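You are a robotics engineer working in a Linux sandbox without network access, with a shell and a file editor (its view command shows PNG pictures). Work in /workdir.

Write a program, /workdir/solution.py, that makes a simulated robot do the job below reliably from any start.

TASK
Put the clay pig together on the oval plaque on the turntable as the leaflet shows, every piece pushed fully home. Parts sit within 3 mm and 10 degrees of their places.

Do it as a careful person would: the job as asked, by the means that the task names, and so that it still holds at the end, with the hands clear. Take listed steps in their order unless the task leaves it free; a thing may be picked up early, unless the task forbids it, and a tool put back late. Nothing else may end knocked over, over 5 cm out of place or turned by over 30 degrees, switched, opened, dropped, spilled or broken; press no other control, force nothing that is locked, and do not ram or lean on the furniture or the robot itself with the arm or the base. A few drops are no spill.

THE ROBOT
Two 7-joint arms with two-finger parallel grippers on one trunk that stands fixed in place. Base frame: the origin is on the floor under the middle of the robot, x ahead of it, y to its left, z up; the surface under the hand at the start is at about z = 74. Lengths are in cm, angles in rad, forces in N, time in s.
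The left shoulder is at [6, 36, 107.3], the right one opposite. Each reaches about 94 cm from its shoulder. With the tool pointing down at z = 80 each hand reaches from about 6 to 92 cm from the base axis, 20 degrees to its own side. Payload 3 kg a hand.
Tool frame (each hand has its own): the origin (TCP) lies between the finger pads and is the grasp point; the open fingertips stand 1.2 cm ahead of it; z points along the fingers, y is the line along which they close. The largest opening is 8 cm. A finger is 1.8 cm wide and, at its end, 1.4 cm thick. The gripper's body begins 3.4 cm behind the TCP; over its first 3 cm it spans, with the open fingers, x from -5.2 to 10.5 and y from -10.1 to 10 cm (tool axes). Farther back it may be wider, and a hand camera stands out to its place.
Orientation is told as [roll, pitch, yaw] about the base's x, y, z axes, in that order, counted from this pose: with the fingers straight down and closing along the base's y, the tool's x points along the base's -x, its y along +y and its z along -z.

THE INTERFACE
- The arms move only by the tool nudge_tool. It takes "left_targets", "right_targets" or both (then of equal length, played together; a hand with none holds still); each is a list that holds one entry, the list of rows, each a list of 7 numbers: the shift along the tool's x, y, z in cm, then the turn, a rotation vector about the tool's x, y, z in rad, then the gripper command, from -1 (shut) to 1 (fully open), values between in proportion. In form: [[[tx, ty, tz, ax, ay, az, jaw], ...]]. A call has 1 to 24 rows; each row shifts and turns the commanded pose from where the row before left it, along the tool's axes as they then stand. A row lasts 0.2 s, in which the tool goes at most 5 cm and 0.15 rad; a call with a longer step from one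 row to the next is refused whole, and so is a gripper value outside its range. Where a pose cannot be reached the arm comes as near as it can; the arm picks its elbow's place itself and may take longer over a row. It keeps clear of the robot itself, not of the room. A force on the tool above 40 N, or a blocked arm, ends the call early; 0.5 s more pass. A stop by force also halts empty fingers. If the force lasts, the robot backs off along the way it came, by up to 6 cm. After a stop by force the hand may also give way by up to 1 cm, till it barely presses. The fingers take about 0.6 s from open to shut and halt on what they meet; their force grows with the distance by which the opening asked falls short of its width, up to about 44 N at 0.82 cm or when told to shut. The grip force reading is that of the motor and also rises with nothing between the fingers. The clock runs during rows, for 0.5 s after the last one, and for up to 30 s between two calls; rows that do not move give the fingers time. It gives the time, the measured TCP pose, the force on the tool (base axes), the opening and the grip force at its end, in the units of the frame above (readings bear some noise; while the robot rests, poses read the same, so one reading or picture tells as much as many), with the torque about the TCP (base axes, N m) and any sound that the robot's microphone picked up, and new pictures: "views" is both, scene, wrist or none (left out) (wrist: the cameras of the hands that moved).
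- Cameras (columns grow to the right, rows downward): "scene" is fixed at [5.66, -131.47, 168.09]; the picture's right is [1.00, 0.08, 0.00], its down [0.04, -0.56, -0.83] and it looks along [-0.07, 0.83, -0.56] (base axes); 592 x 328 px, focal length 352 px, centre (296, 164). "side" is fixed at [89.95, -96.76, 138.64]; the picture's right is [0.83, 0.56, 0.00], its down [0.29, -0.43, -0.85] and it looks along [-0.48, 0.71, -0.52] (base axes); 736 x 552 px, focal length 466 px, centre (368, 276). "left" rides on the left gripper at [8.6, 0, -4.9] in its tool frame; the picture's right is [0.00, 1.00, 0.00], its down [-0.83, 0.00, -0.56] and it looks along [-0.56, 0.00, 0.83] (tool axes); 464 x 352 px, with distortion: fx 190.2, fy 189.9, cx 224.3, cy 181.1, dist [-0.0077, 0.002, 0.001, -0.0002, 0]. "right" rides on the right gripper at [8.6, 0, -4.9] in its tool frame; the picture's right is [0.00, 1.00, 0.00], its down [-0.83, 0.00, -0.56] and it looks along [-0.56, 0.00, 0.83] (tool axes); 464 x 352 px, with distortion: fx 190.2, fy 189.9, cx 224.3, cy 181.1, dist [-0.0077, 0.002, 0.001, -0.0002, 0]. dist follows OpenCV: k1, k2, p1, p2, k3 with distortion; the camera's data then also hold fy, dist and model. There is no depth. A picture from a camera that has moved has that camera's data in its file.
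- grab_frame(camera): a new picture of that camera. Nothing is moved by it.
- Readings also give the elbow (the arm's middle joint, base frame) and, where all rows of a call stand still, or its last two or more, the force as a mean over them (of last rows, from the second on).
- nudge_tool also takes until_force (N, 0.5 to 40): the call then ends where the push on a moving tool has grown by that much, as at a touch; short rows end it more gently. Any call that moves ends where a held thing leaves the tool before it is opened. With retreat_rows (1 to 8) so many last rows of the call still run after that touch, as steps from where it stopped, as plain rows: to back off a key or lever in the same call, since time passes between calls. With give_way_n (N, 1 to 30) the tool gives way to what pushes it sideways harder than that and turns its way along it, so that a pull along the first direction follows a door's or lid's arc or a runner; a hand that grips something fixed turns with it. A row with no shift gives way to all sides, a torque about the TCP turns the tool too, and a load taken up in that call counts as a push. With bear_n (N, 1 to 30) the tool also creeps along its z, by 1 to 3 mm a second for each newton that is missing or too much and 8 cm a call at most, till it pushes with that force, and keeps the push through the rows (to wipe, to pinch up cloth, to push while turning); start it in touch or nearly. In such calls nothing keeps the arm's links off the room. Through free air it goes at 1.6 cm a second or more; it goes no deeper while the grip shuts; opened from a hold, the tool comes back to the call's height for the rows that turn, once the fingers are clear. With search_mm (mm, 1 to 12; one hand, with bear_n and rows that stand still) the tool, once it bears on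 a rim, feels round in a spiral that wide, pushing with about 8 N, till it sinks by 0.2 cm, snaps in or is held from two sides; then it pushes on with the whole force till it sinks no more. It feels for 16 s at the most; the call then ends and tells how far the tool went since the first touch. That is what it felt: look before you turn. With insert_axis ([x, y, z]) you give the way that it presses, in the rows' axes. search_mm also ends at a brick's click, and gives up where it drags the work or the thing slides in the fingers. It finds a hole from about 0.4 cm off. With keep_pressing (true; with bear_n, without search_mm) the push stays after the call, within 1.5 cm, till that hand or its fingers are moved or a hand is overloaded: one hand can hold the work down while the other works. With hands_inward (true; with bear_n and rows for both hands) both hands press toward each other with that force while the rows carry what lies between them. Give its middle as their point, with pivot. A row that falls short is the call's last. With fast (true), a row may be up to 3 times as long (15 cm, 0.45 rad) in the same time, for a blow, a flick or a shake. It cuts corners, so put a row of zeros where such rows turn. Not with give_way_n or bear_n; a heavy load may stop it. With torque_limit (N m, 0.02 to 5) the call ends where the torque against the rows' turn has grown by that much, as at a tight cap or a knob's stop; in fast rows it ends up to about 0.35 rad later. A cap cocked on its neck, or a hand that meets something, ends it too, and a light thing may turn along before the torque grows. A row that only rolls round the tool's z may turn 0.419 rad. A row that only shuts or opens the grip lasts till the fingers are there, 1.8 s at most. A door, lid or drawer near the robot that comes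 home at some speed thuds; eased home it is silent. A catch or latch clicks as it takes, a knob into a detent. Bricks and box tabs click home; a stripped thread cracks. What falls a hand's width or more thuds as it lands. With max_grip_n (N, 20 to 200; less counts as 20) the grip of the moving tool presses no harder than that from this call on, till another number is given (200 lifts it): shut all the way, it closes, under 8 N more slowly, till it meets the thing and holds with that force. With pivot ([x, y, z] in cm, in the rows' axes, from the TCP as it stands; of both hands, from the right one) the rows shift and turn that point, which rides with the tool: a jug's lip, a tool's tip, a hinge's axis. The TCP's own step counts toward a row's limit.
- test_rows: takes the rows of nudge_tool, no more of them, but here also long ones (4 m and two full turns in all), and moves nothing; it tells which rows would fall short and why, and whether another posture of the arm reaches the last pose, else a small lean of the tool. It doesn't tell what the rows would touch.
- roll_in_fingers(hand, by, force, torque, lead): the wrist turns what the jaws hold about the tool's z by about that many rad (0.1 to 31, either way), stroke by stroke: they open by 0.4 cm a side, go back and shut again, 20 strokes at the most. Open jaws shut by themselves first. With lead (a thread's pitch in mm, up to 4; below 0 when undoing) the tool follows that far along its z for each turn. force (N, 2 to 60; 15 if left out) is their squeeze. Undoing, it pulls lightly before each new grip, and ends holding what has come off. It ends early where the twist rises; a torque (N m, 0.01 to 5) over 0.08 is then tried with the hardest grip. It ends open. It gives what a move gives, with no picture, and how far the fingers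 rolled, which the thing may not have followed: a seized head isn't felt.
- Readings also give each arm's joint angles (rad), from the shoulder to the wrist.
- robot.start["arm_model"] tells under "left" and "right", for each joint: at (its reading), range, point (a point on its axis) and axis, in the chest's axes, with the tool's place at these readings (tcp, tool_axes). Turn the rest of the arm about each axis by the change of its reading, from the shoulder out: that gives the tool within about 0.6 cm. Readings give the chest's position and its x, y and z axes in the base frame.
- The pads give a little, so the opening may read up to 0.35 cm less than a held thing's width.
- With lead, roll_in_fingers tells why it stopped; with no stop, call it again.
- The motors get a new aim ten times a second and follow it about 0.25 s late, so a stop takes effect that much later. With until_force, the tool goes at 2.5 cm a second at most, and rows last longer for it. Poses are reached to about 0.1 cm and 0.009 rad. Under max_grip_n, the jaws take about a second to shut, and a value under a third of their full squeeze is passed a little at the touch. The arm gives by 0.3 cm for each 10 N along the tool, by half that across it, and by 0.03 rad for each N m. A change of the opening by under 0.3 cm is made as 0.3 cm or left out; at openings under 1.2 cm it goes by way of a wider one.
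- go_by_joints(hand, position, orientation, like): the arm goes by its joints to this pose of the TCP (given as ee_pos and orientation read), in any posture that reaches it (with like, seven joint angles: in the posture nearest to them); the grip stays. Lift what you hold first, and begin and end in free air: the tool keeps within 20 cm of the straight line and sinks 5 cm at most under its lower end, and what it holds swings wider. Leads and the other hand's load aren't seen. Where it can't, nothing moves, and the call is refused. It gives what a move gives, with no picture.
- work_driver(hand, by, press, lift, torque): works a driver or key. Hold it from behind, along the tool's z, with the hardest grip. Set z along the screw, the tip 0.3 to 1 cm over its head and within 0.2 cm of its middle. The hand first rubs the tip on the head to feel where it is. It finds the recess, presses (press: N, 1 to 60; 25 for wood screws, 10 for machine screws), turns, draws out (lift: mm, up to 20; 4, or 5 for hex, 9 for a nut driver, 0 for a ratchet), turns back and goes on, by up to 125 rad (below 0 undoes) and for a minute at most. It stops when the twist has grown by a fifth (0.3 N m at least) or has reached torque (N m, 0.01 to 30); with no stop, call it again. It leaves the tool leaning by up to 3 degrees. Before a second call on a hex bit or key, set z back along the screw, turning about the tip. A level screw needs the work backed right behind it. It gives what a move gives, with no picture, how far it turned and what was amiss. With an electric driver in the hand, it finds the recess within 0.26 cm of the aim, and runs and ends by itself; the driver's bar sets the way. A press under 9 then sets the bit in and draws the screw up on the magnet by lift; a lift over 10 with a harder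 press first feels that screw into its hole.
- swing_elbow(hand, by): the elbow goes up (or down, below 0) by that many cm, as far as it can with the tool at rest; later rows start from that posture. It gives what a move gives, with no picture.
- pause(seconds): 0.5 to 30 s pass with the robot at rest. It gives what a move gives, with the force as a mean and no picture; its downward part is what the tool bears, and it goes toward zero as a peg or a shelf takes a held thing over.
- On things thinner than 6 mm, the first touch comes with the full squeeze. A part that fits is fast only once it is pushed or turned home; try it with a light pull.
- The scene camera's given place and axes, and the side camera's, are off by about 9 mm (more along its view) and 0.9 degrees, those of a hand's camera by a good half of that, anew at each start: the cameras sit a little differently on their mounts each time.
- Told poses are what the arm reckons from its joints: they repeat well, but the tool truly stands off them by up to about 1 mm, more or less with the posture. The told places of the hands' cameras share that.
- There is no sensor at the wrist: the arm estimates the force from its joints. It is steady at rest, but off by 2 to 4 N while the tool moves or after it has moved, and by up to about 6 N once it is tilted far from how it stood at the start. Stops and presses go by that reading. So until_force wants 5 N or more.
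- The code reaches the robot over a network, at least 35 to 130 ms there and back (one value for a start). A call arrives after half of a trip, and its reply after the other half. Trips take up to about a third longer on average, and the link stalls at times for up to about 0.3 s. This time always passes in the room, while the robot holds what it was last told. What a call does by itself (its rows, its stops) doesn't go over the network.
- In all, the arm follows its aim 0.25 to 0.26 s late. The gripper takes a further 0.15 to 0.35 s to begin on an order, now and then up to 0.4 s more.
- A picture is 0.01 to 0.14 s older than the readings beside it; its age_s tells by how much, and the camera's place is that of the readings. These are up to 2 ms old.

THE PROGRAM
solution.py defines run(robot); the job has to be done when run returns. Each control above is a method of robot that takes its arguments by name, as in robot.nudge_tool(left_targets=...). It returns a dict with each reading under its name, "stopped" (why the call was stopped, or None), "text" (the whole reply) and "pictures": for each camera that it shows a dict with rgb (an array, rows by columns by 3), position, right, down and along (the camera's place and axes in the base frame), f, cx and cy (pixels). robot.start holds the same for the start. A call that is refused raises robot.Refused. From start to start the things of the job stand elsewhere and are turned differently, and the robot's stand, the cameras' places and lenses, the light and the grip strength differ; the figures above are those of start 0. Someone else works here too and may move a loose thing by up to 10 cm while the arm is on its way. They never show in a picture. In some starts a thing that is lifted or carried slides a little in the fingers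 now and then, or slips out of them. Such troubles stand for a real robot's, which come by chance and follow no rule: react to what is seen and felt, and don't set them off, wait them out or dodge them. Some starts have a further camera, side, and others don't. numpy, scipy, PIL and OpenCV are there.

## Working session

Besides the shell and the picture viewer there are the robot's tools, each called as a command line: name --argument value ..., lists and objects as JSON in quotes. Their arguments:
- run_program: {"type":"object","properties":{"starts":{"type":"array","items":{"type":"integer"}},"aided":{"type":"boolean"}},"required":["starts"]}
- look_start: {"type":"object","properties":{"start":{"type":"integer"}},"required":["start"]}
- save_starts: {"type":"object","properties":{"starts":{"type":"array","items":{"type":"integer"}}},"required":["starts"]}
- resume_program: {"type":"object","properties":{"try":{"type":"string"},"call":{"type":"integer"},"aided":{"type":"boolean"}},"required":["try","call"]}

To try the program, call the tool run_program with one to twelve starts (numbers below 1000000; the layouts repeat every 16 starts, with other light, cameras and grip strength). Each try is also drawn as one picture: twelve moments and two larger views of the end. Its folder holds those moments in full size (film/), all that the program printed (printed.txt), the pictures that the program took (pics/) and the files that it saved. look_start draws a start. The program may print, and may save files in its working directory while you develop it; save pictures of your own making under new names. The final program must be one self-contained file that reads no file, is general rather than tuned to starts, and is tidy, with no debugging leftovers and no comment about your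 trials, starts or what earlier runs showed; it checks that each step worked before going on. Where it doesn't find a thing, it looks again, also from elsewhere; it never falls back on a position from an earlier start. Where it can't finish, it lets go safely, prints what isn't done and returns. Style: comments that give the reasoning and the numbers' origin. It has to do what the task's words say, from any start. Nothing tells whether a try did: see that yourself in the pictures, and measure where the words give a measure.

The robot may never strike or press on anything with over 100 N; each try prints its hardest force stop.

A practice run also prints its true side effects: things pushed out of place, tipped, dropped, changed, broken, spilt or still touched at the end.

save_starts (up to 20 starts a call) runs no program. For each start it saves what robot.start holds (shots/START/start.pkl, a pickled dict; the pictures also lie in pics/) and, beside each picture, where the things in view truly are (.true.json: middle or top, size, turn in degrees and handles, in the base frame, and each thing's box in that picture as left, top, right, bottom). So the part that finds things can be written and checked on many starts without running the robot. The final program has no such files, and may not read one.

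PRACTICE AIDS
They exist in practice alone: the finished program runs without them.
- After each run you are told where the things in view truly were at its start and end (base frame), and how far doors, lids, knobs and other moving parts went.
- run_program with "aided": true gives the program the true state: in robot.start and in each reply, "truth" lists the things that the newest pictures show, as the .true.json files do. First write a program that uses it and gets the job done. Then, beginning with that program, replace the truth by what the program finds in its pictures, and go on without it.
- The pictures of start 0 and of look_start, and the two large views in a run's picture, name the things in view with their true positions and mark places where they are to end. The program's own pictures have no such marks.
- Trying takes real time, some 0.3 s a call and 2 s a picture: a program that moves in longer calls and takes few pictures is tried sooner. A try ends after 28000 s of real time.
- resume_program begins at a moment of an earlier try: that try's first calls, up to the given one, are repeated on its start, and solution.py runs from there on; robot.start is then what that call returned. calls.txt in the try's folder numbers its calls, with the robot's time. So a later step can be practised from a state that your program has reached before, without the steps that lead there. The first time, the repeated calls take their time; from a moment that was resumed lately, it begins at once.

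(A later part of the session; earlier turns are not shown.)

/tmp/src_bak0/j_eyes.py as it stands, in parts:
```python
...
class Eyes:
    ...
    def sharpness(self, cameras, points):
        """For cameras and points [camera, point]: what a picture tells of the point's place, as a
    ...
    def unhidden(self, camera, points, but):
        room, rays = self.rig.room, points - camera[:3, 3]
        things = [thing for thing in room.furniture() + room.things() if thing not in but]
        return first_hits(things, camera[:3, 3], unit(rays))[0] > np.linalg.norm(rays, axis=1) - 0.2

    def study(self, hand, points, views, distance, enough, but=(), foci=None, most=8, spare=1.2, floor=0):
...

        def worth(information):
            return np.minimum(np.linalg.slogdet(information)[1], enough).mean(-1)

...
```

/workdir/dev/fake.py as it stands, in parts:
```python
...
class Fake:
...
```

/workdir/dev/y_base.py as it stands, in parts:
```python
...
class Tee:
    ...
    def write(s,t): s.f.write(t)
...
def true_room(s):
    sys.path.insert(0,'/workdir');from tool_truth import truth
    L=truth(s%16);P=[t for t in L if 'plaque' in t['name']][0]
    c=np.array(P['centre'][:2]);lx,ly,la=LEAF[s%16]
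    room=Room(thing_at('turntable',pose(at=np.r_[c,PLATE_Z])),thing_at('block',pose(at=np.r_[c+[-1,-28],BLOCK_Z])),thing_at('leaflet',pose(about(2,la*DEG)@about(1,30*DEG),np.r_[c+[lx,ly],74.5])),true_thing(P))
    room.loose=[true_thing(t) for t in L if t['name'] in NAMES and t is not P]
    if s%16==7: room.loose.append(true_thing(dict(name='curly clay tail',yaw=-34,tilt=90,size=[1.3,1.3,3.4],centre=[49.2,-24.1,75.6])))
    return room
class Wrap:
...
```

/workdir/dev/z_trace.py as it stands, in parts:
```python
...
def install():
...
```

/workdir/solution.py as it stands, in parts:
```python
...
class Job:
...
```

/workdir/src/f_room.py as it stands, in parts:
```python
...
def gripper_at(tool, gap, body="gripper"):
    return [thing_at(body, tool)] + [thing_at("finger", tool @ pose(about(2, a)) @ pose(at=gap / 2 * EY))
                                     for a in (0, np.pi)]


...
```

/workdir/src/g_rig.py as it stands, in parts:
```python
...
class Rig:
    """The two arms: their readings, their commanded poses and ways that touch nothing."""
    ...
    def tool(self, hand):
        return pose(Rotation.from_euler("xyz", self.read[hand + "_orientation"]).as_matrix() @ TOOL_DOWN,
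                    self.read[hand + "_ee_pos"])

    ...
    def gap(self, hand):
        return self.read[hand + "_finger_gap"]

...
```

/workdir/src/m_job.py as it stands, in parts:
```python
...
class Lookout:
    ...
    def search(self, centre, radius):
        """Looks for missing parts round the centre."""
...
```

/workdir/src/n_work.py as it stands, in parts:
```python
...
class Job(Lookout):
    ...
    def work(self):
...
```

```bash
cd /workdir; ./build_x e11; export OPENBLAS_NUM_THREADS=1; cat > dev/t_off.py <<'E'
exec(open('/workdir/dev/env.py').read());exec(open('/workdir/dev/z_trace.py').read())
# dry run of the flow on the kinematic stand-in, with vision stubbed out
s=int(sys.argv[1]);install();fk=Fake(s);job=Job(Rig(Wrap(fk)));job.room=job.rig.room=true_room(s);job.inspected=[]
fit=lambda things,*a,**k:np.full((len(things),2),100.)
Job.find_furniture=lambda j:0;Job.settle_furniture=lambda j,v:0;Job.find_parts=lambda j,*a:0;Job.survey=lambda j:[]
f0=Job.fetch
def fetch(j,p): fk.width=lambda h:p.width-.1 if h==p.hand else 0;f0(j,p)
Job.fetch=fetch
job.work()
E
timeout 550 python3 dev/t_off.py 1 > /tmp/o.txt 2>&1; grep -v "^#\|refit\|load\|OFF" /tmp/o.txt | cut -c1-170 | tail -60
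```

```text
== step 0 body call 0 t 0
-- inspect ['body']
Traceback (most recent call last):
  File "/workdir/dev/t_off.py", line 9, in <module>
    job.work()
    ~~~~~~~~^^
  File "/workdir/src/n_work.py", line 202, in work
    self.advance(index)
    ~~~~~~~~~~~~^^^^^^^
  File "<string>", line 15, in g
  File "/workdir/src/n_work.py", line 186, in advance
    self.inspect(part)
    ~~~~~~~~~~~~^^^^^^
  File "<string>", line 15, in g
  File "/workdir/src/m_job.py", line 94, in inspect
    self.eyes.study(hand, points, views, 12 + part.solids[0].radius * 1.5, 14.5, [part], most=2)
    ~~~~~~~~~~~~~~~^^^^^^^^^^^^^^^^^^^^^^^^^^^^^^^^^^^^^^^^^^^^^^^^^^^^^^^^^^^^^^^^^^^^^^^^^^^^^
  File "/workdir/src/j_eyes.py", line 86, in study
    gains = worth(known + offers) - worth(known)
                                    ~~~~~^^^^^^^
  File "/workdir/src/j_eyes.py", line 75, in worth
    return np.minimum(np.linalg.slogdet(information)[1], enough).mean(-1)
           ~~~~~~~~~~~~~~~~~~~~~~~~~~~~~~~~~~~~~~~~~~~~~~~~~~~~~~~~~~^^^^
numpy.exceptions.AxisError: axis -1 is out of bounds for array of dimension 0
```

```bash
cd /workdir; export OPENBLAS_NUM_THREADS=1; python3 - <<'E'
def sub(f,a,b,n=1):
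    s=open(f).read();assert s.count(a)>=1,(f,a);open(f,'w').write(s.replace(a,b) if n==0 else s.replace(a,b,n))
sub('src/j_eyes.py','''        known = np.eye(3) + sum(self.sharpness(view.T[None], points, normals)[0] * unhidden(view.T, points, screens)[:, None, None]
                                for view in views if not len(busy))
        known = known + sum(self.sharpness(rig.arms[second].tool(q[None]) @ self.mounts[second], points)[0] for q in busy[-1:])
''','''        known = np.tile(np.eye(3), (len(points), 1, 1))
        for camera in [view.T for view in views] + [rig.arms[second].tool(q) @ self.mounts[second] for q in busy[-1:]]:
            known += self.sharpness(camera[None], points, normals)[0] * unhidden(camera, points, screens)[:, None, None]
''')
sub('src/j_eyes.py','''        screens += gripper_at(rig.arms[second].tool(busy[-1]), rig.gap(second)) if len(busy) else []
''','')
sub('src/j_eyes.py','''
        def worth(information):''','''        screens += gripper_at(rig.arms[second].tool(busy[-1]), rig.gap(second)) if len(busy) else []

        def worth(information):''')
E
timeout 550 python3 dev/t_off.py 1 > /tmp/o.txt 2>&1; grep -v "^#\|refit\|load\|OFF\|confirm" /tmp/o.txt | cut -c1-170 | tail -70
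```

```text
== step 0 body call 0 t 0
-- inspect ['body']
   plan_move 1.7s left body c4.2 w5.5 op7.1 pick el45/az-120/cam-120 c0.4 seat el45/az-120/cam-120 c0.9
== step 0 body call 13 t 16
   plan_seat 0.0s el45/az-120/cam-120 c0.9
== step 1 apple call 31 t 34
-- inspect ['apple']
   plan_move 2.5s left apple c3.0 w2.6 op4.2 pick el90/az0/cam3 c0.2 seat el90/az0/cam50 c0.8
== step 1 apple call 47 t 62
   plan_seat 0.0s el90/az141/cam50 c0.8
== step 2 trotter call 66 t 84
-- inspect ['trotter']
   tokens True
-- inspect ['trotter']
   tokens True
   plan_move 0.1s None
   plan_move 0.5s left trotter c5.2 w2.4 op4.0 pick el90/az0/cam53 c0.3 seat el90/az0/cam-0 c1.0
   tokens True
== step 2 trotter call 85 t 116
   plan_seat 0.0s el90/az33/cam-0 c1.0
   tokens True
   tokens True
   tokens True
   tokens False
== step 3 trotter call 96 t 126
   plan_move 0.1s None
-- make_room [array([[ 0.  ,  1.  ,  0.  , 51.48],
       [-1.  ,  0.  ,  0.  , -7.38],
       [ 0.  ,  0.  ,  1.  , 82.22],
       [ 0.  ,  0.  ,  0.  ,  1.  ]])]
   plan_shift 0.6s left trotter c21.2 w2.4 op3.1 pick el63/az-60/cam120 c3.3 seat el40/az-150/cam-150 c0.4
   tokens True
-- lay_down ['left']
   tokens True
-- search [array([51.53, 13.96, 81.56]), 4]
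== step 3 trotter call 116 t 157
== step 3 trotter call 116 t 157
== step 3 trotter call 116 t 157
== step 3 trotter call 116 t 157
== step 3 trotter call 116 t 157
== step 3 trotter call 116 t 157
== step 3 trotter call 116 t 157
== step 3 trotter call 116 t 157
== step 3 trotter call 116 t 157
== step 3 trotter call 116 t 157
== step 3 trotter call 116 t 157
```

```bash
cd /workdir; ./build_x e11
```

```text
(no output)
```

run_program --starts '[1,2,3,5,6,8]' --aided true

```text
start 1: the program ran to its end; ended at 337 s after 276 calls; force stops 0; side effects: none; picture: runs/016_start1/film.png
truly, at the start (base frame, cm): clay arm middle [38.2, -18.0, 76.0], turned 19.0 degrees; clay arm middle [37.9, -29.8, 76.0], turned -118.0 degrees; curly clay tail middle [66.0, -35.6, 75.6], turned 40.0 degrees; clay pig body middle [62.1, 13.0, 77.6], turned -90.0 degrees; clay collar middle [41.4, 19.0, 75.4], turned 174.0 degrees; clay snout middle [43.8, -26.4, 76.2], turned 65.0 degrees; pointed clay hat middle [66.3, -27.9, 76.9], turned 149.0 degrees; clay ear middle [55.5, -51.2, 75.5], turned 56.0 degrees; clay ear middle [67.2, -32.0, 75.5], turned -85.0 degrees; clay pig head middle [62.1, 24.0, 77.2], turned -90.0 degrees; clay trotter middle [50.6, 18.6, 75.9], turned -37.0 degrees; clay trotter middle [36.0, 9.1, 75.1], turned -150.0 degrees; clay apple middle [56.1, 28.5, 76.1], turned 143.0 degrees; oval clay plaque middle [55.1, -10.0, 85.9], turned -90.0 degrees; figure turntable plate middle [55.1, -10.0, 80.3], turned to 0.0 degrees (shut 0.0, open 360.0); figure turntable middle [55.1, -10.0, 77.1], turned -90.0 degrees
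truly, at the end (base frame, cm): clay arm middle [38.2, -18.0, 76.0], turned 19.0 degrees; clay arm middle [37.9, -29.8, 76.0], turned -118.0 degrees; curly clay tail middle [66.0, -35.6, 75.6], turned 40.0 degrees; clay pig body middle [56.2, -10.0, 85.0], turned -83.0 degrees; clay collar middle [41.4, 19.0, 75.4], turned 174.0 degrees; clay snout middle [43.8, -26.4, 76.2], turned 65.0 degrees; pointed clay hat middle [66.3, -27.9, 76.9], turned 149.0 degrees; clay ear middle [55.5, -51.2, 75.5], turned 56.0 degrees; clay ear middle [67.2, -32.0, 75.5], turned -85.0 degrees; clay pig head middle [62.1, 24.0, 77.2], turned -90.0 degrees; clay trotter middle [47.9, -13.5, 81.9], turned -88.0 degrees; clay trotter middle [51.1, -7.9, 83.3], turned -86.0 degrees; clay apple middle [55.8, -15.8, 83.5], turned 103.0 degrees; dowel block middle [54.1, -38.0, 75.8], turned -90.0 degrees; oval clay plaque middle [55.0, -10.1, 85.9], turned -83.0 degrees; figure turntable plate middle [55.1, -10.0, 80.3], turned to 6.6 degrees (shut 0.0, open 360.0)
truly, parts that move: figure turntable plate turns from 0 (shut) to 360 (open) degrees: 0 at the start, -1.4 to 6.6 on the way, 6.6 at the end

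start 2: the program ran to its end; ended at 872 s after 663 calls; force stops 0; side effects: pig foot0 on the floor; picture: runs/016_start2/film.png
truly, at the start (base frame, cm): clay arm middle [72.7, -40.6, 75.7], turned -25.0 degrees; clay arm middle [48.0, -47.8, 75.7], turned -158.0 degrees; curly clay tail middle [44.8, -44.5, 75.6], turned -175.0 degrees; clay pig body middle [67.1, 13.0, 77.6], turned -90.0 degrees; clay collar middle [56.3, 27.9, 75.4], turned -29.0 degrees; clay snout middle [52.9, -53.3, 76.2], turned -116.0 degrees; pointed clay hat middle [70.2, -44.8, 76.9], turned 39.0 degrees; clay ear middle [49.1, -33.6, 75.5], turned 16.0 degrees; clay ear middle [47.7, -43.5, 75.5], turned -86.0 degrees; clay pig head middle [67.1, 24.0, 77.2], turned -90.0 degrees; clay trotter middle [80.4, 16.8, 75.0], turned -1.0 degrees; clay trotter middle [74.5, 6.1, 75.9], turned -65.0 degrees; clay apple middle [51.2, 7.3, 76.1], turned 84.0 degrees; dowel block middle [59.1, -38.0, 75.8], turned -90.0 degrees; oval clay plaque middle [60.1, -10.0, 85.9], turned -90.0 degrees; figure turntable plate middle [60.1, -10.0, 80.3], turned to 0.0 degrees (shut 0.0, open 360.0)
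truly, at the end (base frame, cm): clay arm middle [58.3, -12.3, 86.1], turned -39.0 degrees; clay arm middle [58.1, -7.5, 86.1], turned -111.0 degrees; curly clay tail middle [66.8, -10.0, 82.6], turned 117.0 degrees; clay pig body middle [60.4, -9.8, 85.0], turned -88.0 degrees; clay collar middle [60.4, -9.9, 88.3], turned -38.0 degrees; clay snout middle [16.9, 0.0, 5.7], turned 143.0 degrees; pointed clay hat middle [66.0, -20.9, 75.8], turned 111.0 degrees; clay ear middle [61.0, -4.4, 83.3], turned -80.0 degrees; clay ear middle [67.8, -17.1, 81.5], turned 133.0 degrees; clay pig head middle [83.5, 19.4, 76.5], turned 39.0 degrees; clay trotter middle [72.5, -22.0, 1.2], turned -70.0 degrees; clay trotter middle [51.9, -13.0, 82.1], turned -150.0 degrees; clay apple middle [59.6, -15.6, 83.5], turned 172.0 degrees; dowel block middle [59.1, -38.0, 75.8], turned -90.0 degrees; oval clay plaque middle [59.2, -9.8, 85.9], turned -86.0 degrees; figure turntable plate middle [60.1, -10.0, 80.3], turned to 1.4 degrees (shut 0.0, open 360.0)
truly, parts that move: figure turntable plate turns from 0 (shut) to 360 (open) degrees: 0 at the start, -1.7 to 4.1 on the way, 1.4 at the end

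start 3: the program ran to its end; ended at 774 s after 608 calls; force stops 0; side effects: none; picture: runs/016_start3/film.png
truly, at the start (base frame, cm): clay arm middle [60.9, -50.3, 75.7], turned 77.0 degrees; clay arm middle [62.5, -27.0, 75.7], turned -61.0 degrees; curly clay tail middle [68.1, -49.9, 75.6], turned 161.0 degrees; clay pig body middle [67.1, 13.0, 77.6], turned -90.0 degrees; clay collar middle [52.5, 28.9, 75.4], turned -89.0 degrees; clay snout middle [56.2, -52.4, 76.2], turned 110.0 degrees; pointed clay hat middle [47.7, -25.9, 76.9], turned 38.0 degrees; clay ear middle [73.3, -27.4, 75.5], turned 13.0 degrees; clay ear middle [47.0, -33.3, 75.5], turned -83.0 degrees; clay pig head middle [67.1, 24.0, 77.2], turned -90.0 degrees; clay trotter middle [76.5, 20.6, 75.9], turned -24.0 degrees; clay trotter middle [82.1, 5.0, 75.2], turned 115.0 degrees; clay apple middle [50.8, 7.3, 76.1], turned 6.0 degrees; oval clay plaque middle [60.1, -10.0, 85.9], turned -90.0 degrees; figure turntable plate middle [60.1, -10.0, 80.3], turned to 0.0 degrees (shut 0.0, open 360.0); dowel block middle [59.1, -38.0, 75.8], turned -90.0 degrees
truly, at the end (base frame, cm): clay arm middle [57.9, -12.4, 86.1], turned -36.0 degrees; clay arm middle [57.4, -7.7, 86.1], turned -108.0 degrees; curly clay tail middle [71.4, -8.4, 81.6], turned 99.0 degrees; clay pig body middle [59.8, -9.9, 85.0], turned -85.0 degrees; clay collar middle [59.8, -9.9, 88.3], turned -91.0 degrees; clay snout middle [57.2, -10.2, 91.0], turned 97.0 degrees; pointed clay hat middle [59.8, -10.0, 94.4], turned 41.0 degrees; clay ear middle [59.6, -7.2, 93.0], turned 96.0 degrees; clay ear middle [60.2, -12.6, 93.0], turned 96.0 degrees; clay pig head middle [59.9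, -9.9, 91.2], turned -84.0 degrees; clay trotter middle [55.4, -13.0, 83.3], turned -85.0 degrees; clay trotter middle [56.2, -7.7, 84.0], turned -71.0 degrees; clay apple middle [59.3, -15.7, 83.5], turned 101.0 degrees; dowel block middle [59.1, -38.0, 75.8], turned -90.0 degrees; oval clay plaque middle [58.7, -10.0, 85.9], turned -84.0 degrees; figure turntable plate middle [60.1, -10.0, 80.3], turned to 4.8 degrees (shut 0.0, open 360.0)
truly, parts that move: figure turntable plate turns from 0 (shut) to 360 (open) degrees: 0 at the start, -4.5 to 9.6 on the way, 4.8 at the end

start 5: the program ran to its end; ended at 756 s after 557 calls; force stops 0; side effects: none; picture: runs/016_start5/film.png
truly, at the start (base frame, cm): clay arm middle [54.7, -53.1, 75.7], turned -68.0 degrees; clay arm middle [68.2, -53.4, 75.7], turned 14.0 degrees; curly clay tail middle [76.5, -43.6, 75.6], turned 20.0 degrees; clay pig body middle [72.1, 13.0, 77.6], turned -90.0 degrees; clay collar middle [57.0, 24.9, 75.4], turned 60.0 degrees; clay snout middle [49.6, -25.9, 76.2], turned 108.0 degrees; pointed clay hat middle [60.3, -50.1, 76.9], turned 2.0 degrees; clay ear middle [54.3, -33.1, 75.5], turned -6.0 degrees; clay ear middle [74.9, -31.4, 75.5], turned 117.0 degrees; clay pig head middle [72.1, 24.0, 77.2], turned -90.0 degrees; clay trotter middle [75.9, 3.5, 75.9], turned -151.0 degrees; clay trotter middle [50.9, 4.0, 75.9], turned 105.0 degrees; clay apple middle [64.9, 14.7, 76.1], turned 0.0 degrees; dowel block middle [64.1, -38.0, 75.8], turned -90.0 degrees; oval clay plaque middle [65.1, -10.0, 85.9], turned -90.0 degrees; figure turntable plate middle [65.1, -10.0, 80.3], turned to -0.0 degrees (shut 0.0, open 360.0)
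truly, at the end (base frame, cm): clay arm middle [63.4, -7.6, 86.2], turned -133.0 degrees; clay arm middle [64.0, -12.5, 86.1], turned -36.0 degrees; curly clay tail middle [69.1, -9.7, 84.4], turned 95.0 degrees; clay pig body middle [66.0, -10.0, 85.0], turned -85.0 degrees; clay collar middle [66.1, -10.0, 88.3], turned 28.0 degrees; clay snout middle [63.4, -10.2, 91.0], turned -85.0 degrees; pointed clay hat middle [66.0, -10.0, 94.4], turned 23.0 degrees; clay ear middle [66.3, -12.7, 93.0], turned 95.0 degrees; clay ear middle [65.8, -7.3, 93.0], turned 95.0 degrees; clay pig head middle [66.1, -10.0, 91.2], turned -85.0 degrees; clay trotter middle [61.5, -13.0, 83.3], turned -85.0 degrees; clay trotter middle [61.1, -7.8, 83.3], turned -82.0 degrees; clay apple middle [65.3, -15.8, 83.5], turned -2.0 degrees; dowel block middle [64.1, -38.0, 75.8], turned -90.0 degrees; oval clay plaque middle [64.9, -10.1, 85.9], turned -85.0 degrees
truly, parts that move: figure turntable plate turns from 0 (shut) to 360 (open) degrees: -0 at the start, -4.1 to 3.2 on the way, 3.2 at the end

start 6: the program ran to its end; ended at 708 s after 557 calls; force stops 1, the hardest at 40 N; side effects: none; picture: runs/016_start6/film.png
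truly, at the start (base frame, cm): clay arm middle [77.7, -24.5, 75.7], turned -74.0 degrees; clay arm middle [71.0, -48.5, 75.7], turned -155.0 degrees; curly clay tail middle [48.9, -22.3, 75.6], turned 23.0 degrees; clay pig body middle [72.1, 18.0, 77.6], turned -90.0 degrees; clay collar middle [49.4, 18.0, 75.4], turned 58.0 degrees; clay snout middle [68.7, -22.6, 76.2], turned -30.0 degrees; pointed clay hat middle [77.9, -37.3, 76.9], turned -14.0 degrees; clay ear middle [64.9, -48.6, 75.5], turned 15.0 degrees; clay ear middle [53.4, -37.1, 75.5], turned 58.0 degrees; clay pig head middle [72.1, 29.0, 77.2], turned -90.0 degrees; clay trotter middle [62.1, 20.2, 75.9], turned -37.0 degrees; clay trotter middle [50.0, 26.2, 75.9], turned -55.0 degrees; clay apple middle [49.7, 32.2, 76.1], turned -108.0 degrees; oval clay plaque middle [65.1, -5.0, 85.9], turned -90.0 degrees; figure turntable plate middle [65.1, -5.0, 80.3], turned to -0.0 degrees (shut 0.0, open 360.0); figure turntable middle [65.1, -5.0, 77.1], turned -90.0 degrees
truly, at the end (base frame, cm): clay arm middle [51.1, -4.7, 81.7], turned 106.0 degrees; clay arm middle [70.2, -15.3, 75.7], turned 58.0 degrees; curly clay tail middle [86.2, -11.2, 74.7], turned -1.0 degrees; clay pig body middle [67.0, 3.3, 85.0], turned -17.0 degrees; clay collar middle [64.6, -8.7, 81.4], turned 96.0 degrees; clay snout middle [58.6, -12.6, 82.0], turned 55.0 degrees; pointed clay hat middle [61.0, -3.7, 81.8], turned -92.0 degrees; clay ear middle [58.1, -5.4, 81.5], turned -111.0 degrees; clay ear middle [56.0, 0.6, 81.5], turned -142.0 degrees; clay pig head middle [68.3, -7.7, 83.6], turned -87.0 degrees; clay trotter middle [63.0, -0.4, 83.3], turned 21.0 degrees; clay trotter middle [68.8, -2.2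, 84.0], turned 56.0 degrees; clay apple middle [72.0, 0.4, 83.5], turned -156.0 degrees; dowel block middle [64.4, -32.9, 75.8], turned -90.0 degrees
truly, parts that move: figure turntable plate turns from 0 (shut) to 360 (open) degrees: -0 at the start, -2.4 to 79.2 on the way, 62.6 at the end

start 8: the program ran to its end; ended at 1136 s after 810 calls; force stops 3, the hardest at 40 N; side effects: pig hat is still touched; picture: runs/016_start8/film.png
truly, at the start (base frame, cm): clay arm middle [74.5, -40.8, 75.7], turned 177.0 degrees; clay arm middle [68.7, -35.9, 75.7], turned 159.0 degrees; curly clay tail middle [45.4, -30.4, 75.6], turned -40.0 degrees; clay pig body middle [67.1, 13.0, 77.6], turned -90.0 degrees; clay collar middle [66.8, 33.5, 75.4], turned -36.0 degrees; clay snout middle [59.5, -26.8, 76.2], turned -173.0 degrees; pointed clay hat middle [70.3, -27.3, 76.9], turned -138.0 degrees; clay ear middle [52.5, -49.3, 75.5], turned -78.0 degrees; clay ear middle [57.1, -50.5, 75.5], turned 107.0 degrees; clay pig head middle [67.1, 24.0, 77.2], turned -90.0 degrees; clay trotter middle [49.3, 29.5, 75.9], turned 108.0 degrees; clay trotter middle [45.5, 0.1, 75.9], turned 37.0 degrees; clay apple middle [47.7, 10.2, 76.1], turned -70.0 degrees; dowel block middle [59.1, -38.0, 75.8], turned -90.0 degrees; oval clay plaque middle [60.1, -10.0, 85.9], turned -90.0 degrees; figure turntable plate middle [60.1, -10.0, 80.3], turned to -0.0 degrees (shut 0.0, open 360.0)
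truly, at the end (base frame, cm): clay arm middle [83.8, -22.1, 74.8], turned 177.0 degrees; clay arm middle [68.5, -13.8, 81.7], turned 166.0 degrees; curly clay tail middle [68.8, -33.8, 75.6], turned -170.0 degrees; clay pig body middle [52.0, -7.6, 85.0], turned 71.0 degrees; clay collar middle [61.3, -12.1, 81.4], turned -61.0 degrees; clay snout middle [93.1, 9.7, 75.1], turned -7.0 degrees; pointed clay hat middle [38.0, -33.0, 107.2], turned -88.0 degrees; clay ear middle [65.1, 11.1, 75.5], turned -19.0 degrees; clay ear middle [66.3, -13.8, 81.5], turned -47.0 degrees; clay pig head middle [61.6, -13.1, 84.3], turned -146.0 degrees; clay trotter middle [70.7, -13.6, 82.1], turned 117.0 degrees; clay trotter middle [63.5, -4.2, 82.0], turned 103.0 degrees; clay apple middle [55.3, -2.9, 83.5], turned 27.0 degrees; dowel block middle [59.5, -38.1, 75.8], turned -90.0 degrees; oval clay plaque middle [53.1, -8.1, 85.9], turned 67.0 degrees; figure turntable plate middle [60.4, -10.1, 80.3], turned to 141.6 degrees (shut 0.0, open 360.0)
truly, parts that move: figure turntable plate turns from 0 (shut) to 360 (open) degrees: -0 at the start, -0.2 to 184.6 on the way, 141.6 at the end
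```

```bash
cd /workdir; grep -v "^#" runs/016_start5/log.txt | cut -c1-190 | head -120
```

```text
-- parts 15s missing [] bod[72. 13.]t0 hea[72. 24.]t0 tro[76.  4.]t0 tro[51.  4.]t0 sno[ 50. -26.]t0 ear[ 54. -34.]t90 arm[ 54. -53.]t90 arm[ 68. -54.]t90 ear[ 75. -31.]t90 tai[ 77. -44.]t90
== step 0 body call 43 t 66
-- inspect ['body']
   refit body 0.80 v2 0.1s
   confirm body [72.03 13.01 77.66] [ 0. -0.  1.] [err body [-0.3  0.1  0.5] 0d x0]
   plan_move 1.2s left body c4.0 w5.5 op7.1 pick el45/az-120/cam-120 c0.3 seat el45/az-120/cam-120 c0.8
   refit body 0.66 v1 0.1s
   confirm body [72.05 12.95 77.66] [ 0. -0.  1.] [err body [-0.2 -0.5  0.5] 0d x0]
   refit body 0.69 v1 0.3s
   load [-1.99 -0.02  2.31] [ 0.7  -0.   -0.71] [err body [ 0.9 -0.   1.2] 1d x1]
== step 0 body call 56 t 103
   plan_seat 0.0s el45/az-119/cam-120 c1.0
   refit body 0.59 v2 0.6s
   load [-2.02 -0.01  2.4 ] [ 0.69 -0.   -0.72] [err body [-0.1 -0.4 -0.1] 1d x1]
   OFF [ -0.   -0.1 105.9] [-0. -1. -0.] 0.6s n2 [err plaque [-0.1  0.2  0.3] 0d x0] TRUE [ -1.    0.5 106.3] 1d
   refit body 0.60 v2 0.6s
   load [-2.05  0.    2.42] [ 0.69 -0.   -0.72] [err body [ 0.4 -0.5 -0.6] 1d x0]
   OFF [-0.2  0.4 90.4] [-0. -0. -0.] 0.7s n2 [err plaque [-0.1  0.3  0.3] 0d x0] TRUE [-1.   0.5 91.3] 1d
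   refit body 0.64 v2 0.6s
   load [-2.05 -0.01  2.41] [ 0.69  0.   -0.72] [err body [ 0.2 -0.9 -0.1] 2d x1]
   OFF [ 0.4 -0.6 79.8] [ 0.  0. -2.] 0.7s n2 [err plaque [-0.1 -0.7  0.4] 0d x0] TRUE [ 0.4 -0.  80.3] 2d
   refit body 0.50 v2 0.6s
   load [-2.08 -0.01  2.42] [ 0.7  -0.   -0.72] [err body [ 0.8 -0.2 -0.6] 1d x1]
   OFF [ 0.3 -0.4 -0. ] [-0.  0. -0.] 0.7s n2 [err plaque [-0.  -0.2  0.7] 0d x0] TRUE [ 0.4 -0.5  1.3] 1d
== step 1 apple call 73 t 123
-- inspect ['apple']
   refit apple 0.80 v2 0.0s
   confirm apple [64.93 14.67 76.15] [-0.  0.  1.] [err apple [ 0.3 -0.3  0. ] 0d]
   plan_move 2.5s left apple c3.3 w2.6 op4.2 pick el90/az-84/cam106 c0.2 seat el90/az121/cam52 c1.0
   refit apple 0.83 v1 0.0s
   confirm apple [64.9  14.75 76.15] [0. 0. 1.] [err apple [0.  0.5 0. ] 0d]
   refit apple 0.72 v1 0.0s
   load [ 0.07 -0.02  1.9 ] [-0.06  0.   -1.  ] [err apple [0.9 0.  0.7] 3d]
== step 1 apple call 86 t 143
   plan_seat 0.0s el86/az-78/cam102 c1.3
   refit apple 0.73 v2 0.0s
   load [ 0.15 -0.05  2.  ] [-0.1   0.01 -0.99] [err apple [ 0.1 -0.4 -0.3] 2d]
   OFF [ 0.3 -0.  31.7] [-1.  2.  0.] 0.2s n2 [err plaque [-0.7  0.8  0.9] 0d x1] TRUE [-1.2  0.1 32.8] 4d
   refit apple 0.69 v2 0.3s
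   load [ 0.12 -0.08  1.96] [-0.06  0.   -1.  ] [err apple [-0.3  0.4 -0.6] 8d]
   OFF [-0.  -0.3 16.2] [ 1. -2.  0.] 0.5s n2 [err plaque [-0.7  0.2  1.1] 0d x1] TRUE [-1.6  0.1 17.9] 6d
   refit apple 0.72 v2 0.0s
   load [ 0.1  -0.08  1.96] [-0.08  0.02 -1.  ] [err apple [ 0.4 -0.2  0.1] 3d]
   OFF [-0.  -0.4  6.9] [-1.  1. -0.] 0.2s n2 [err plaque [-0.8  0.3  1.2] 0d x0] TRUE [-1.  -0.9  7.8] 3d
   refit apple 0.82 v2 0.0s
   load [ 0.22 -0.06  1.94] [-0.07  0.02 -1.  ] [err apple [-0.7  0.9  0.1] 4d]
   OFF [-0.8 -1.3  0.7] [-0. -1. -0.] 0.2s n2 [err plaque [-1.   0.4  1.5] 0d x2] TRUE [-1.2  0.1  1.8] 4d
== step 2 trotter call 104 t 160
-- inspect ['trotter']
   refit trotter 0.61 v3 0.1s
   confirm trotter [75.96  3.58 76.  ] [-0. -0.  1.] [err trotter [0.6 0.8 0.5] 0d x179]
   tokens True
   refit trotter 0.60 v3 0.1s
   confirm trotter [75.97  3.58 76.  ] [-0.  0.  1.] [err trotter [0.7 0.8 0.5] 0d x2]
-- inspect ['trotter']
   refit trotter 0.69 v3 0.1s
   confirm trotter [51.    4.12 76.  ] [-0.  0.  1.] [err trotter [1.  1.2 0.5] 0d x3]
   tokens True
   refit trotter 0.69 v3 0.1s
   confirm trotter [51.    4.13 76.  ] [-0.  0.  1.] [err trotter [1.  1.3 0.5] 0d x3]
   plan_move 0.1s None
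   plan_move 0.1s None
-- make_room [array([[  0.08,   1.  ,  -0.  ,  61.6 ],
       [ -1.  ,   0.08,  -0.01, -12.77],
       [ -0.01,   0.  ,   1.  ,  82.34],
       [  0.  ,   0.  ,   0.  ,   1.  ]])]
   plan_move 0.4s left trotter c5.6 w2.4 op4.0 pick el90/az-133/cam-93 c0.6 seat el90/az64/cam5 c1.0
   plan_shift 0.7s left trotter c4.5 w3.3 op4.9 pick el81/az-140/cam-140 c0.9 seat el81/az-170/cam-170 c0.4
   refit trotter 0.75 v1 0.0s
   confirm trotter [75.96  3.49 76.  ] [-0.  0.  1.] [err trotter [ 0.6 -0.1  0.5] 0d x1]
   refit trotter 0.75 v1 0.0s
   tokens False
   load [ 0.14 -0.03  1.62] [ 0.1   0.01 -1.  ] [err trotter [-1.5 -1.3  1.5] 3d x3]
-- lay_down ['left']
   refit trotter 0.78 v1 0.0s
   tokens False
   load [ 0.17 -0.01  1.6 ] [ 0.08 -0.   -1.  ] [err trotter [-2.4 -0.6  2.5] 4d x4]
-- search [array([75.46, 12.04, 81.2 ]), 4]
-- parts 0s missing [] hea[72. 24.]t0 tro[51.  4.]t0 sno[ 50. -26.]t0 ear[ 54. -34.]t90 arm[ 54. -53.]t90 arm[ 68. -54.]t90 ear[ 75. -31.]t90 tai[ 77. -44.]t90 col[57. 25.]t0 hat[ 60. -50.]t
== step 2 trotter call 140 t 204
-- inspect ['trotter']
   refit trotter 0.67 v3 0.1s
   confirm trotter [75.59 12.16 76.  ] [-0.  0.  1.] [err trotter [-0.1  0.6  0.5] 0d x177]
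   tokens True
   refit trotter 0.67 v3 0.1s
   confirm trotter [75.59 12.16 76.  ] [-0.  0.  1.] [err trotter [-0.1  0.6  0.5] 0d x3]
   plan_move 0.1s None
   plan_move 0.4s left trotter c5.5 w2.4 op4.0 pick el90/az-80/cam-95 c0.5 seat el90/az64/cam5 c1.0
   refit trotter 0.77 v1 0.0s
   confirm trotter [75.69 12.09 76.  ] [-0.  0.  1.] [err trotter [ 0.9 -0.1  0.5] 0d x1]
   refit trotter 0.78 v1 0.0s
   tokens True
   refit trotter 0.77 v1 0.0s
   load [ 0.71 -0.06  1.65] [ 0.    0.01 -1.  ] [err trotter [ 1.1 -2.4  1.8] 1d x5]
== step 2 trotter call 156 t 227
   plan_seat 0.0s el90/az-21/cam0 c1.4
   refit trotter 0.78 v1 0.0s
   tokens True
   refit trotter 0.80 v1 0.0s
   load [ 0.65 -0.09  1.65] [ 0.07  0.01 -1.  ] [err trotter [3.1 0.2 1.2] 4d x2]
   OFF [ 0.5 -1.4 32.3] [-4.  0. -1.] 0.1s n1 [err plaque [0.2 0.4 1.4] 0d x1] TRUE [ 0.8 -3.3 32.3] 0d
   refit trotter 0.74 v1 0.0s
   tokens True
   refit trotter 0.74 v1 0.0s
   load [ 0.63 -0.08  1.7 ] [ 0.08  0.02 -1.  ] [err trotter [3.2 0.5 1.1] 4d x2]
   OFF [ 0.4 -0.8 17. ] [-0.  0.  0.] 0.1s n1 [err plaque [0.8 0.1 1.6] 0d x0] TRUE [ 0.8 -2.5 17.3] 4d
   refit trotter 0.74 v1 0.0s
   tokens True
   refit trotter 0.74 v1 0.0s
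   load [ 0.61 -0.09  1.69] [ 0.1   0.03 -0.99] [err trotter [2.4 1.3 0.6] 5d x2]
   OFF [-0.2  0.3 16.5] [-1.  1. -1.] 0.1s n1 [err plaque [0.6 0.4 1.6] 0d x0] TRUE [ 0.9 -0.5 17.3] 4d
   refit trotter 0.66 v1 0.1s
   tokens True
   refit trotter 0.66 v1 0.0s
   load [ 0.59 -0.09  1.7 ] [ 0.1   0.04 -0.99] [err trotter [2.6 0.2 0.5] 6d x1]
   OFF [-0.1  0.7  6.3] [-0.  0.  0.] 0.2s n1 [err plaque [ 0.8 -0.   1.6] 0d x0] TRUE [-0.1 -0.1  7.4] 6d
   refit trotter 0.72 v1 0.0s
   tokens False
   load [ 0.61 -0.09  1.71] [ 0.1   0.04 -0.99] [err trotter [2.4 0.2 0.7] 6d x1]
   OFF [-0.3  1.3  1.4] [-0.  0.  1.] 0.1s n1 [err plaque [1.2 0.6 1.8] 0d x0] TRUE [-0.4  1.4  2.4] 6d
```

```bash
cd /workdir; cat > lg <<'E'
#!/usr/bin/env python3
# lg RUN [from_call [to_call]] [-v] : compact log
import sys,re,glob
a=[x for x in sys.argv[1:] if x[0]!='-'];v='-v' in sys.argv;d=glob.glob(f'/workdir/runs/*{a[0]}')[-1];lo=int(a[1]) if len(a)>1 else 0;hi=int(a[2]) if len(a)>2 else 1e9
n=0;out='';sq=lambda s:re.sub(r'\s+',' ',s).replace('[ ','[').replace(' ]',']').replace('. ',' ').replace('.]',']').strip()
for l in open(d+'/log.txt'):
    if l[0]=='#': n=int(l[1:].split()[0])
    if not lo<=n<=hi: continue
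    s=sq(l)
    if v: print(s[:210]);continue
    if l[0]=='#':
        m=re.search(r' g[\d.-]+/[\d.-]+ (.+)',s)
        if m and not m[1].startswith('age'): out+=f' !#{n} {m[1][:60]}!'
    elif l.startswith('=='): w=s.split();out+=f'\n{w[3]}@{w[5]}:'
    elif s.startswith('refit'): out+=' '+s.split()[2][1:]
    elif s.startswith('OFF'):
        m=re.match(r'OFF (\[.*?\]) (\[.*?\]) \S+ (n\d)',s);t=re.search(r'TRUE (.*)',s);r=lambda x:re.sub(r'-?\d+\.?\d*',lambda k:str(round(float(k[0]))),x)
        out+=f" {m[3]}{r(m[1])}{r(m[2])}"+(f"T{r(t[1])}" if t else '')
    elif s.startswith('-- parts'): out+=' parts '+re.search(r'missing (\[.*?\])',s)[1]
    elif s.startswith('--'): out+=' '+s.split()[1]
    elif s.startswith('plan_'): w=s.split();out+=f" {w[0][5:]}:{'-' if w[2]=='None' else w[2][0]+w[4] if w[0]!='plan_seat' and len(w)>4 else w[-1]}"
    elif s.startswith(('Step','END','Trace','File','The ','Not')) or 'Error' in s: out+=f' <{s[:110]}>'
print(out)
E
chmod +x lg; ./lg 016_start5 156 | cut -c1-420; ./lg 016_start6 0 330| cut -c1-420
```

```text
 .78 .80 n1[0 -1 32][-4 0 -1]T[1 -3 32] 0d .74 .74 n1[0 -1 17][0 0 0]T[1 -2 17] 4d .74 .74 n1[0 0 16][-1 1 -1]T[1 0 17] 4d .66 .66 n1[0 1 6][0 0 0]T[0 0 7] 6d .72 n1[0 1 1][0 0 1]T[0 1 2] 6d
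trotter@171: move:- make_room move:lc8.4 shift:lc4.1 .54 .57 lay_down .53 search parts []
trotter@188: inspect .65 .65 move:lc8.5 .79 .81
trotter@202: seat:c3.0 .46 n1[0 0 32][2 1 -1]T[0 0 33] 1d .40 n1[0 -1 16][1 0 1]T[0 0 18] 1d .41 n1[0 0 17][2 0 0]T[0 2 19] 2d .44 n1[0 0 5][1 -1 0]T[0 2 7] 3d .42 n1[0 -1 0][-1 0 2]T[0 1 2] 4d
arm@216: inspect .74 inspect .81 move:rc8.2 move:rc7.5 .77 .80
arm@232: seat:c1.0 .73 n2[-1 2 32][1 -1 0]T[-2 2 32] 5d .75 n2[0 0 16][0 0 0]T[-1 0 16] 6d .74 n2[0 0 6][0 0 0]T[-2 0 6] 6d .62 n2[0 0 0][2 1 0]T[-1 0 0] 5d
arm@250: move:rc8.0 .70 .75
arm@259: seat:c0.5 .81 n1[-2 0 32][-1 -1 0]T[-1 1 32] 1d .62 n1[1 0 16][0 0 0]T[0 0 16] 2d .32 n1[1 5 7][14 -5 0]T[0 1 6] 4d !#268 stopped in row 3 (right hand): the force on the tool changed! .37 n1[2 2 6][7 4 0]T[0 -1 6] 7d
collar@271: inspect .83 move:lc5.7 .84 .81
collar@286: seat:c0.4 .85 n2[1 -2 52][0 0 0]T[1 -1 52] 1d .82 n2[0 0 36][0 0 0]T[-1 0 36] 1d .78 n2[1 1 25][0 0 0]T[0 1 25] 2d .71 n2[0 0 0][0 0 0]T[0 0 1] 1d
tail@304: inspect .70 move:rc10.6 .68 .70
tail@318: seat:c1.2 .71 n1[0 -1 34][0 1 0]T[1 -1 32] 1d .00 n1[0 0 18][0 0 0]T[1 -1 15] 1d .00 n1[0 -1 7][0 -1 0]T[0 -2 4] 1d .00 n1[0 -1 4][0 1 0]T[0 -2 1] 0d
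head@329: inspect .83 move:lc0.6 .71 .63
head@343: seat:c0.3 .70 n2[-2 -1 40][0 0 1]T[-2 -1 40] 1d .75 n2[2 -1 24][-1 0 1]T[2 0 25] 1d .78 n2[0 0 24][0 0 0]T[1 0 25] 0d .74 n2[0 0 13][0 0 0]T[0 0 14] 1d .79 n2[0 0 -1][0 0 1]T[0 0 0] 0d
snout@364: inspect .80 .79 move:rc5.7 .75 .72
snout@377: seat:c2.3 .79 n2[0 2 30][0 0 0]T[-1 2 30] 1d .81 n2[0 0 16][1 0 0]T[0 -1 17] 1d .82 n2[1 0 5][1 0 0]T[0 -1 6] 1d .81 n2[1 0 0][1 0 0]T[-1 -1 1] 1d
ear@394: inspect .76 inspect .82 move:- move:- make_room move:rc10.3 shift:rc5.7 .77 .78 lay_down .79 search parts []
ear@423: inspect .55 move:- move:rc10.3 .73 .78
ear@434: seat:c3.4 .45 n2[0 -1 31][-4 0 0]T[3 -6 37] 63d .68 n2[0 0 18][5 -1 -1]T[2 -6 21] 63d .69 n2[0 0 17][0 0 0]T[3 -5 20] 65d .61 n2[0 0 6][1 0 0]T[4 -6 9] 65d .50 n2[0 0 1][2 0 -2]T[4 -7 3] 63d
ear@456: move:- make_room move:rc10.3 shift:rc6.9 .76 <Step 12: the grip on the ear failed> search parts []
ear@475: inspect .82 move:- make_room move:rc10.3 shift:rc5.8 .80 .70 lay_down .75 search parts []
ear@498: inspect .62 move:rc10.3 .60 .79
ear@509: seat:c3.6 .56 n2[0 2 32][2 1 0]T[-4 -5 37] 64d .58 n2[0 0 16][-1 0 -1]T[-4 -6 20] 63d .38 n2[0 0 5][-1 -1 -1]T[-5 -6 11] 64d .45 n2[0 0 0][-3 0 1]T[-5 -6 6] 62d
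hat@528: inspect .84 move:rc3.3 .80 .73
hat@545: seat:c0.6 .78 n1[-2 0 33][-1 0 0]T[-2 0 32] 2d .79 n1[0 0 15][0 0 0]T[-1 -1 15] 2d .78 n1[0 0 6][0 0 0]T[0 0 6] 1d .79 n1[0 0 0][0 -1 0]T[0 -1 0] 1d <END 13 756.3 99.08073418>
 parts []
body@38: inspect .79 move:lc4.1 .65 .68
body@51: seat:c0.8 .65 n2[0 0 106][-1 0 0]T[0 2 106] 1d .62 n2[1 0 91][0 -1 0]T[1 2 91] 1d .59 n2[0 0 91][0 0 0]T[1 1 91] 2d .63 n2[-1 -1 80][0 0 0]T[0 0 81] 1d .50 n2[0 -1 0][-1 0 1]T[0 0 1] 1d
apple@71: inspect .55 move:rc9.2 .58 <Step 2: the grip on the apple failed> search parts []
apple@93: inspect .62 move:lc3.0 .74 .73
apple@104: seat:c1.1 .76 n1[-1 0 32][3 3 0]T[-1 -2 34] 5d .79 n1[0 0 16][1 2 0]T[-1 -1 18] 1d .71 n1[-1 0 6][0 1 0]T[0 0 8] 2d .12 n1[-5 0 1][0 0 0]T[0 0 2] 3d
trotter@115: inspect .60 .60 inspect .65 .66 move:lc5.0 move:lc5.0 .75 .75 .76
trotter@135: seat:c2.1 .61 .62 n1[-1 0 34][-3 -1 4]T[0 0 33] 7d .45 .46 n1[0 1 16][4 -1 -2]T[1 0 16] 10d .62 .62 n1[0 0 17][4 0 -1]T[0 -1 16] 6d .72 .72 n1[-1 1 17][1 1 -1]T[0 -2 16] 2d .68 .60 n1[0 0 18][-5 1 0]T[0 -2 16] 1d !#147 stopped in row 3 (left hand): the force on the tool changed ! .56 .56 n1[0 1 14][3 0 -1]T[1 -1 13] 5d !#149 stopped in row 3 (left hand): the force on the tool changed ! .60 .60 n1[1 1 14]
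trotter@152: move:lc5.5 .72 .66 .67
trotter@160: seat:c1.8 .74 .73 n1[0 -1 33][-1 0 3]T[1 -2 33] 4d .57 .57 n1[0 1 16][2 0 -2]T[1 -1 16] 5d .54 .43 n1[0 -1 16][-5 0 0]T[1 -3 16] 3d .59 .58 n1[1 0 17][4 0 -1]T[2 -1 17] 8d .58 .58 n1[-1 -1 16][-1 0 0]T[0 -2 17] 4d .55 .55 n1[-1 2 6][0 -1 -179]T[0 0 7] 5d !#174 stopped in row 22 (left hand): the force on the tool changed! .51 .51 n1[-5 4 4][0 0 132]T[0 1 4] 6d
arm@177: inspect .70 inspect .72 move:rc7.6 move:- .73 .73
arm@194: seat:c0.7 .75 n1[0 0 31][0 -1 0]T[-84 -52 63] 63d .66 n1[-2 -2 16][1 -3 0]T[-71 -51 56] 62d .62 n1[-1 0 16][1 0 0]T[-70 -50 58] 60d .00 n1[2 -1 7][0 -1 0]T[-61 -50 55] 60d .00 n1[0 0 1][1 -2 0]T[-56 -47 51] 59d
arm@207: move:- make_room move:rc7.5 shift:rc4.6 .64 .64 lay_down .73 search parts []
arm@224: inspect .65 move:rc7.6 .56 .68
arm@235: seat:c0.5 .74 n1[-2 1 29][-1 -1 0]T[18 -14 44] 62d .70 n1[-1 -1 18][0 -1 0]T[27 -21 40] 60d .69 n1[-1 -1 18][1 0 0]T[29 -21 39] 60d .69 n1[0 -2 19][-1 1 0]T[31 -22 39] 59d .71 n1[2 0 17][0 1 0]T[35 -21 38] 60d .23 n1[-2 1 5][-1 -2 0]T[41 -26 30] 60d .28 n1[0 0 1][0 2 0]T[46 -30 29] 59d
collar@252: inspect .79 move:lc5.7 .85 .83
collar@265: seat:c0.4 .83 n1[8 -2 51][0 0 0]T[25 -85 55] 2d .84 n1[0 -2 35][0 0 0]T[22 -77 40] 2d .83 n1[0 -1 37][0 0 0]T[24 -76 41] 2d .84 n1[-2 -4 34][0 0 0]T[26 -76 40] 2d .84 n1[0 1 36][0 1 0]T[30 -75 42] 2d .85 n1[-1 1 25][-1 0 0]T[29 -76 31] 2d .82 n1[0 2 -1][0 0 0]T[28 -76 5] 2d
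tail@282: inspect .58 move:rc8.4 .59 !#292 stopped in row 1 (right hand): the force on the tool passed ! .66
tail@294: seat:c0.7 .43 n2[-1 0 31][4 1 0]T[67 -36 -64] 54d .37 n2[0 -1 16][-7 -3 0]T[57 -33 -73] 54d .23 n2[-2 1 16][-2 0 0]T[58 -32 -73] 56d .23 n2[1 1 16][0 2 0]T[58 -34 -75] 56d .24 n2[-2 1 17][0 0 0]T[59 -33 -74] 55d .19 n2[-1 -1 7][0 0 0]T[51 -34 -82] 55d .12 n2[0 1 1][0 1 0]T[45 -33 -86] 55d
head@322: inspect .74 move:lc0.6
```

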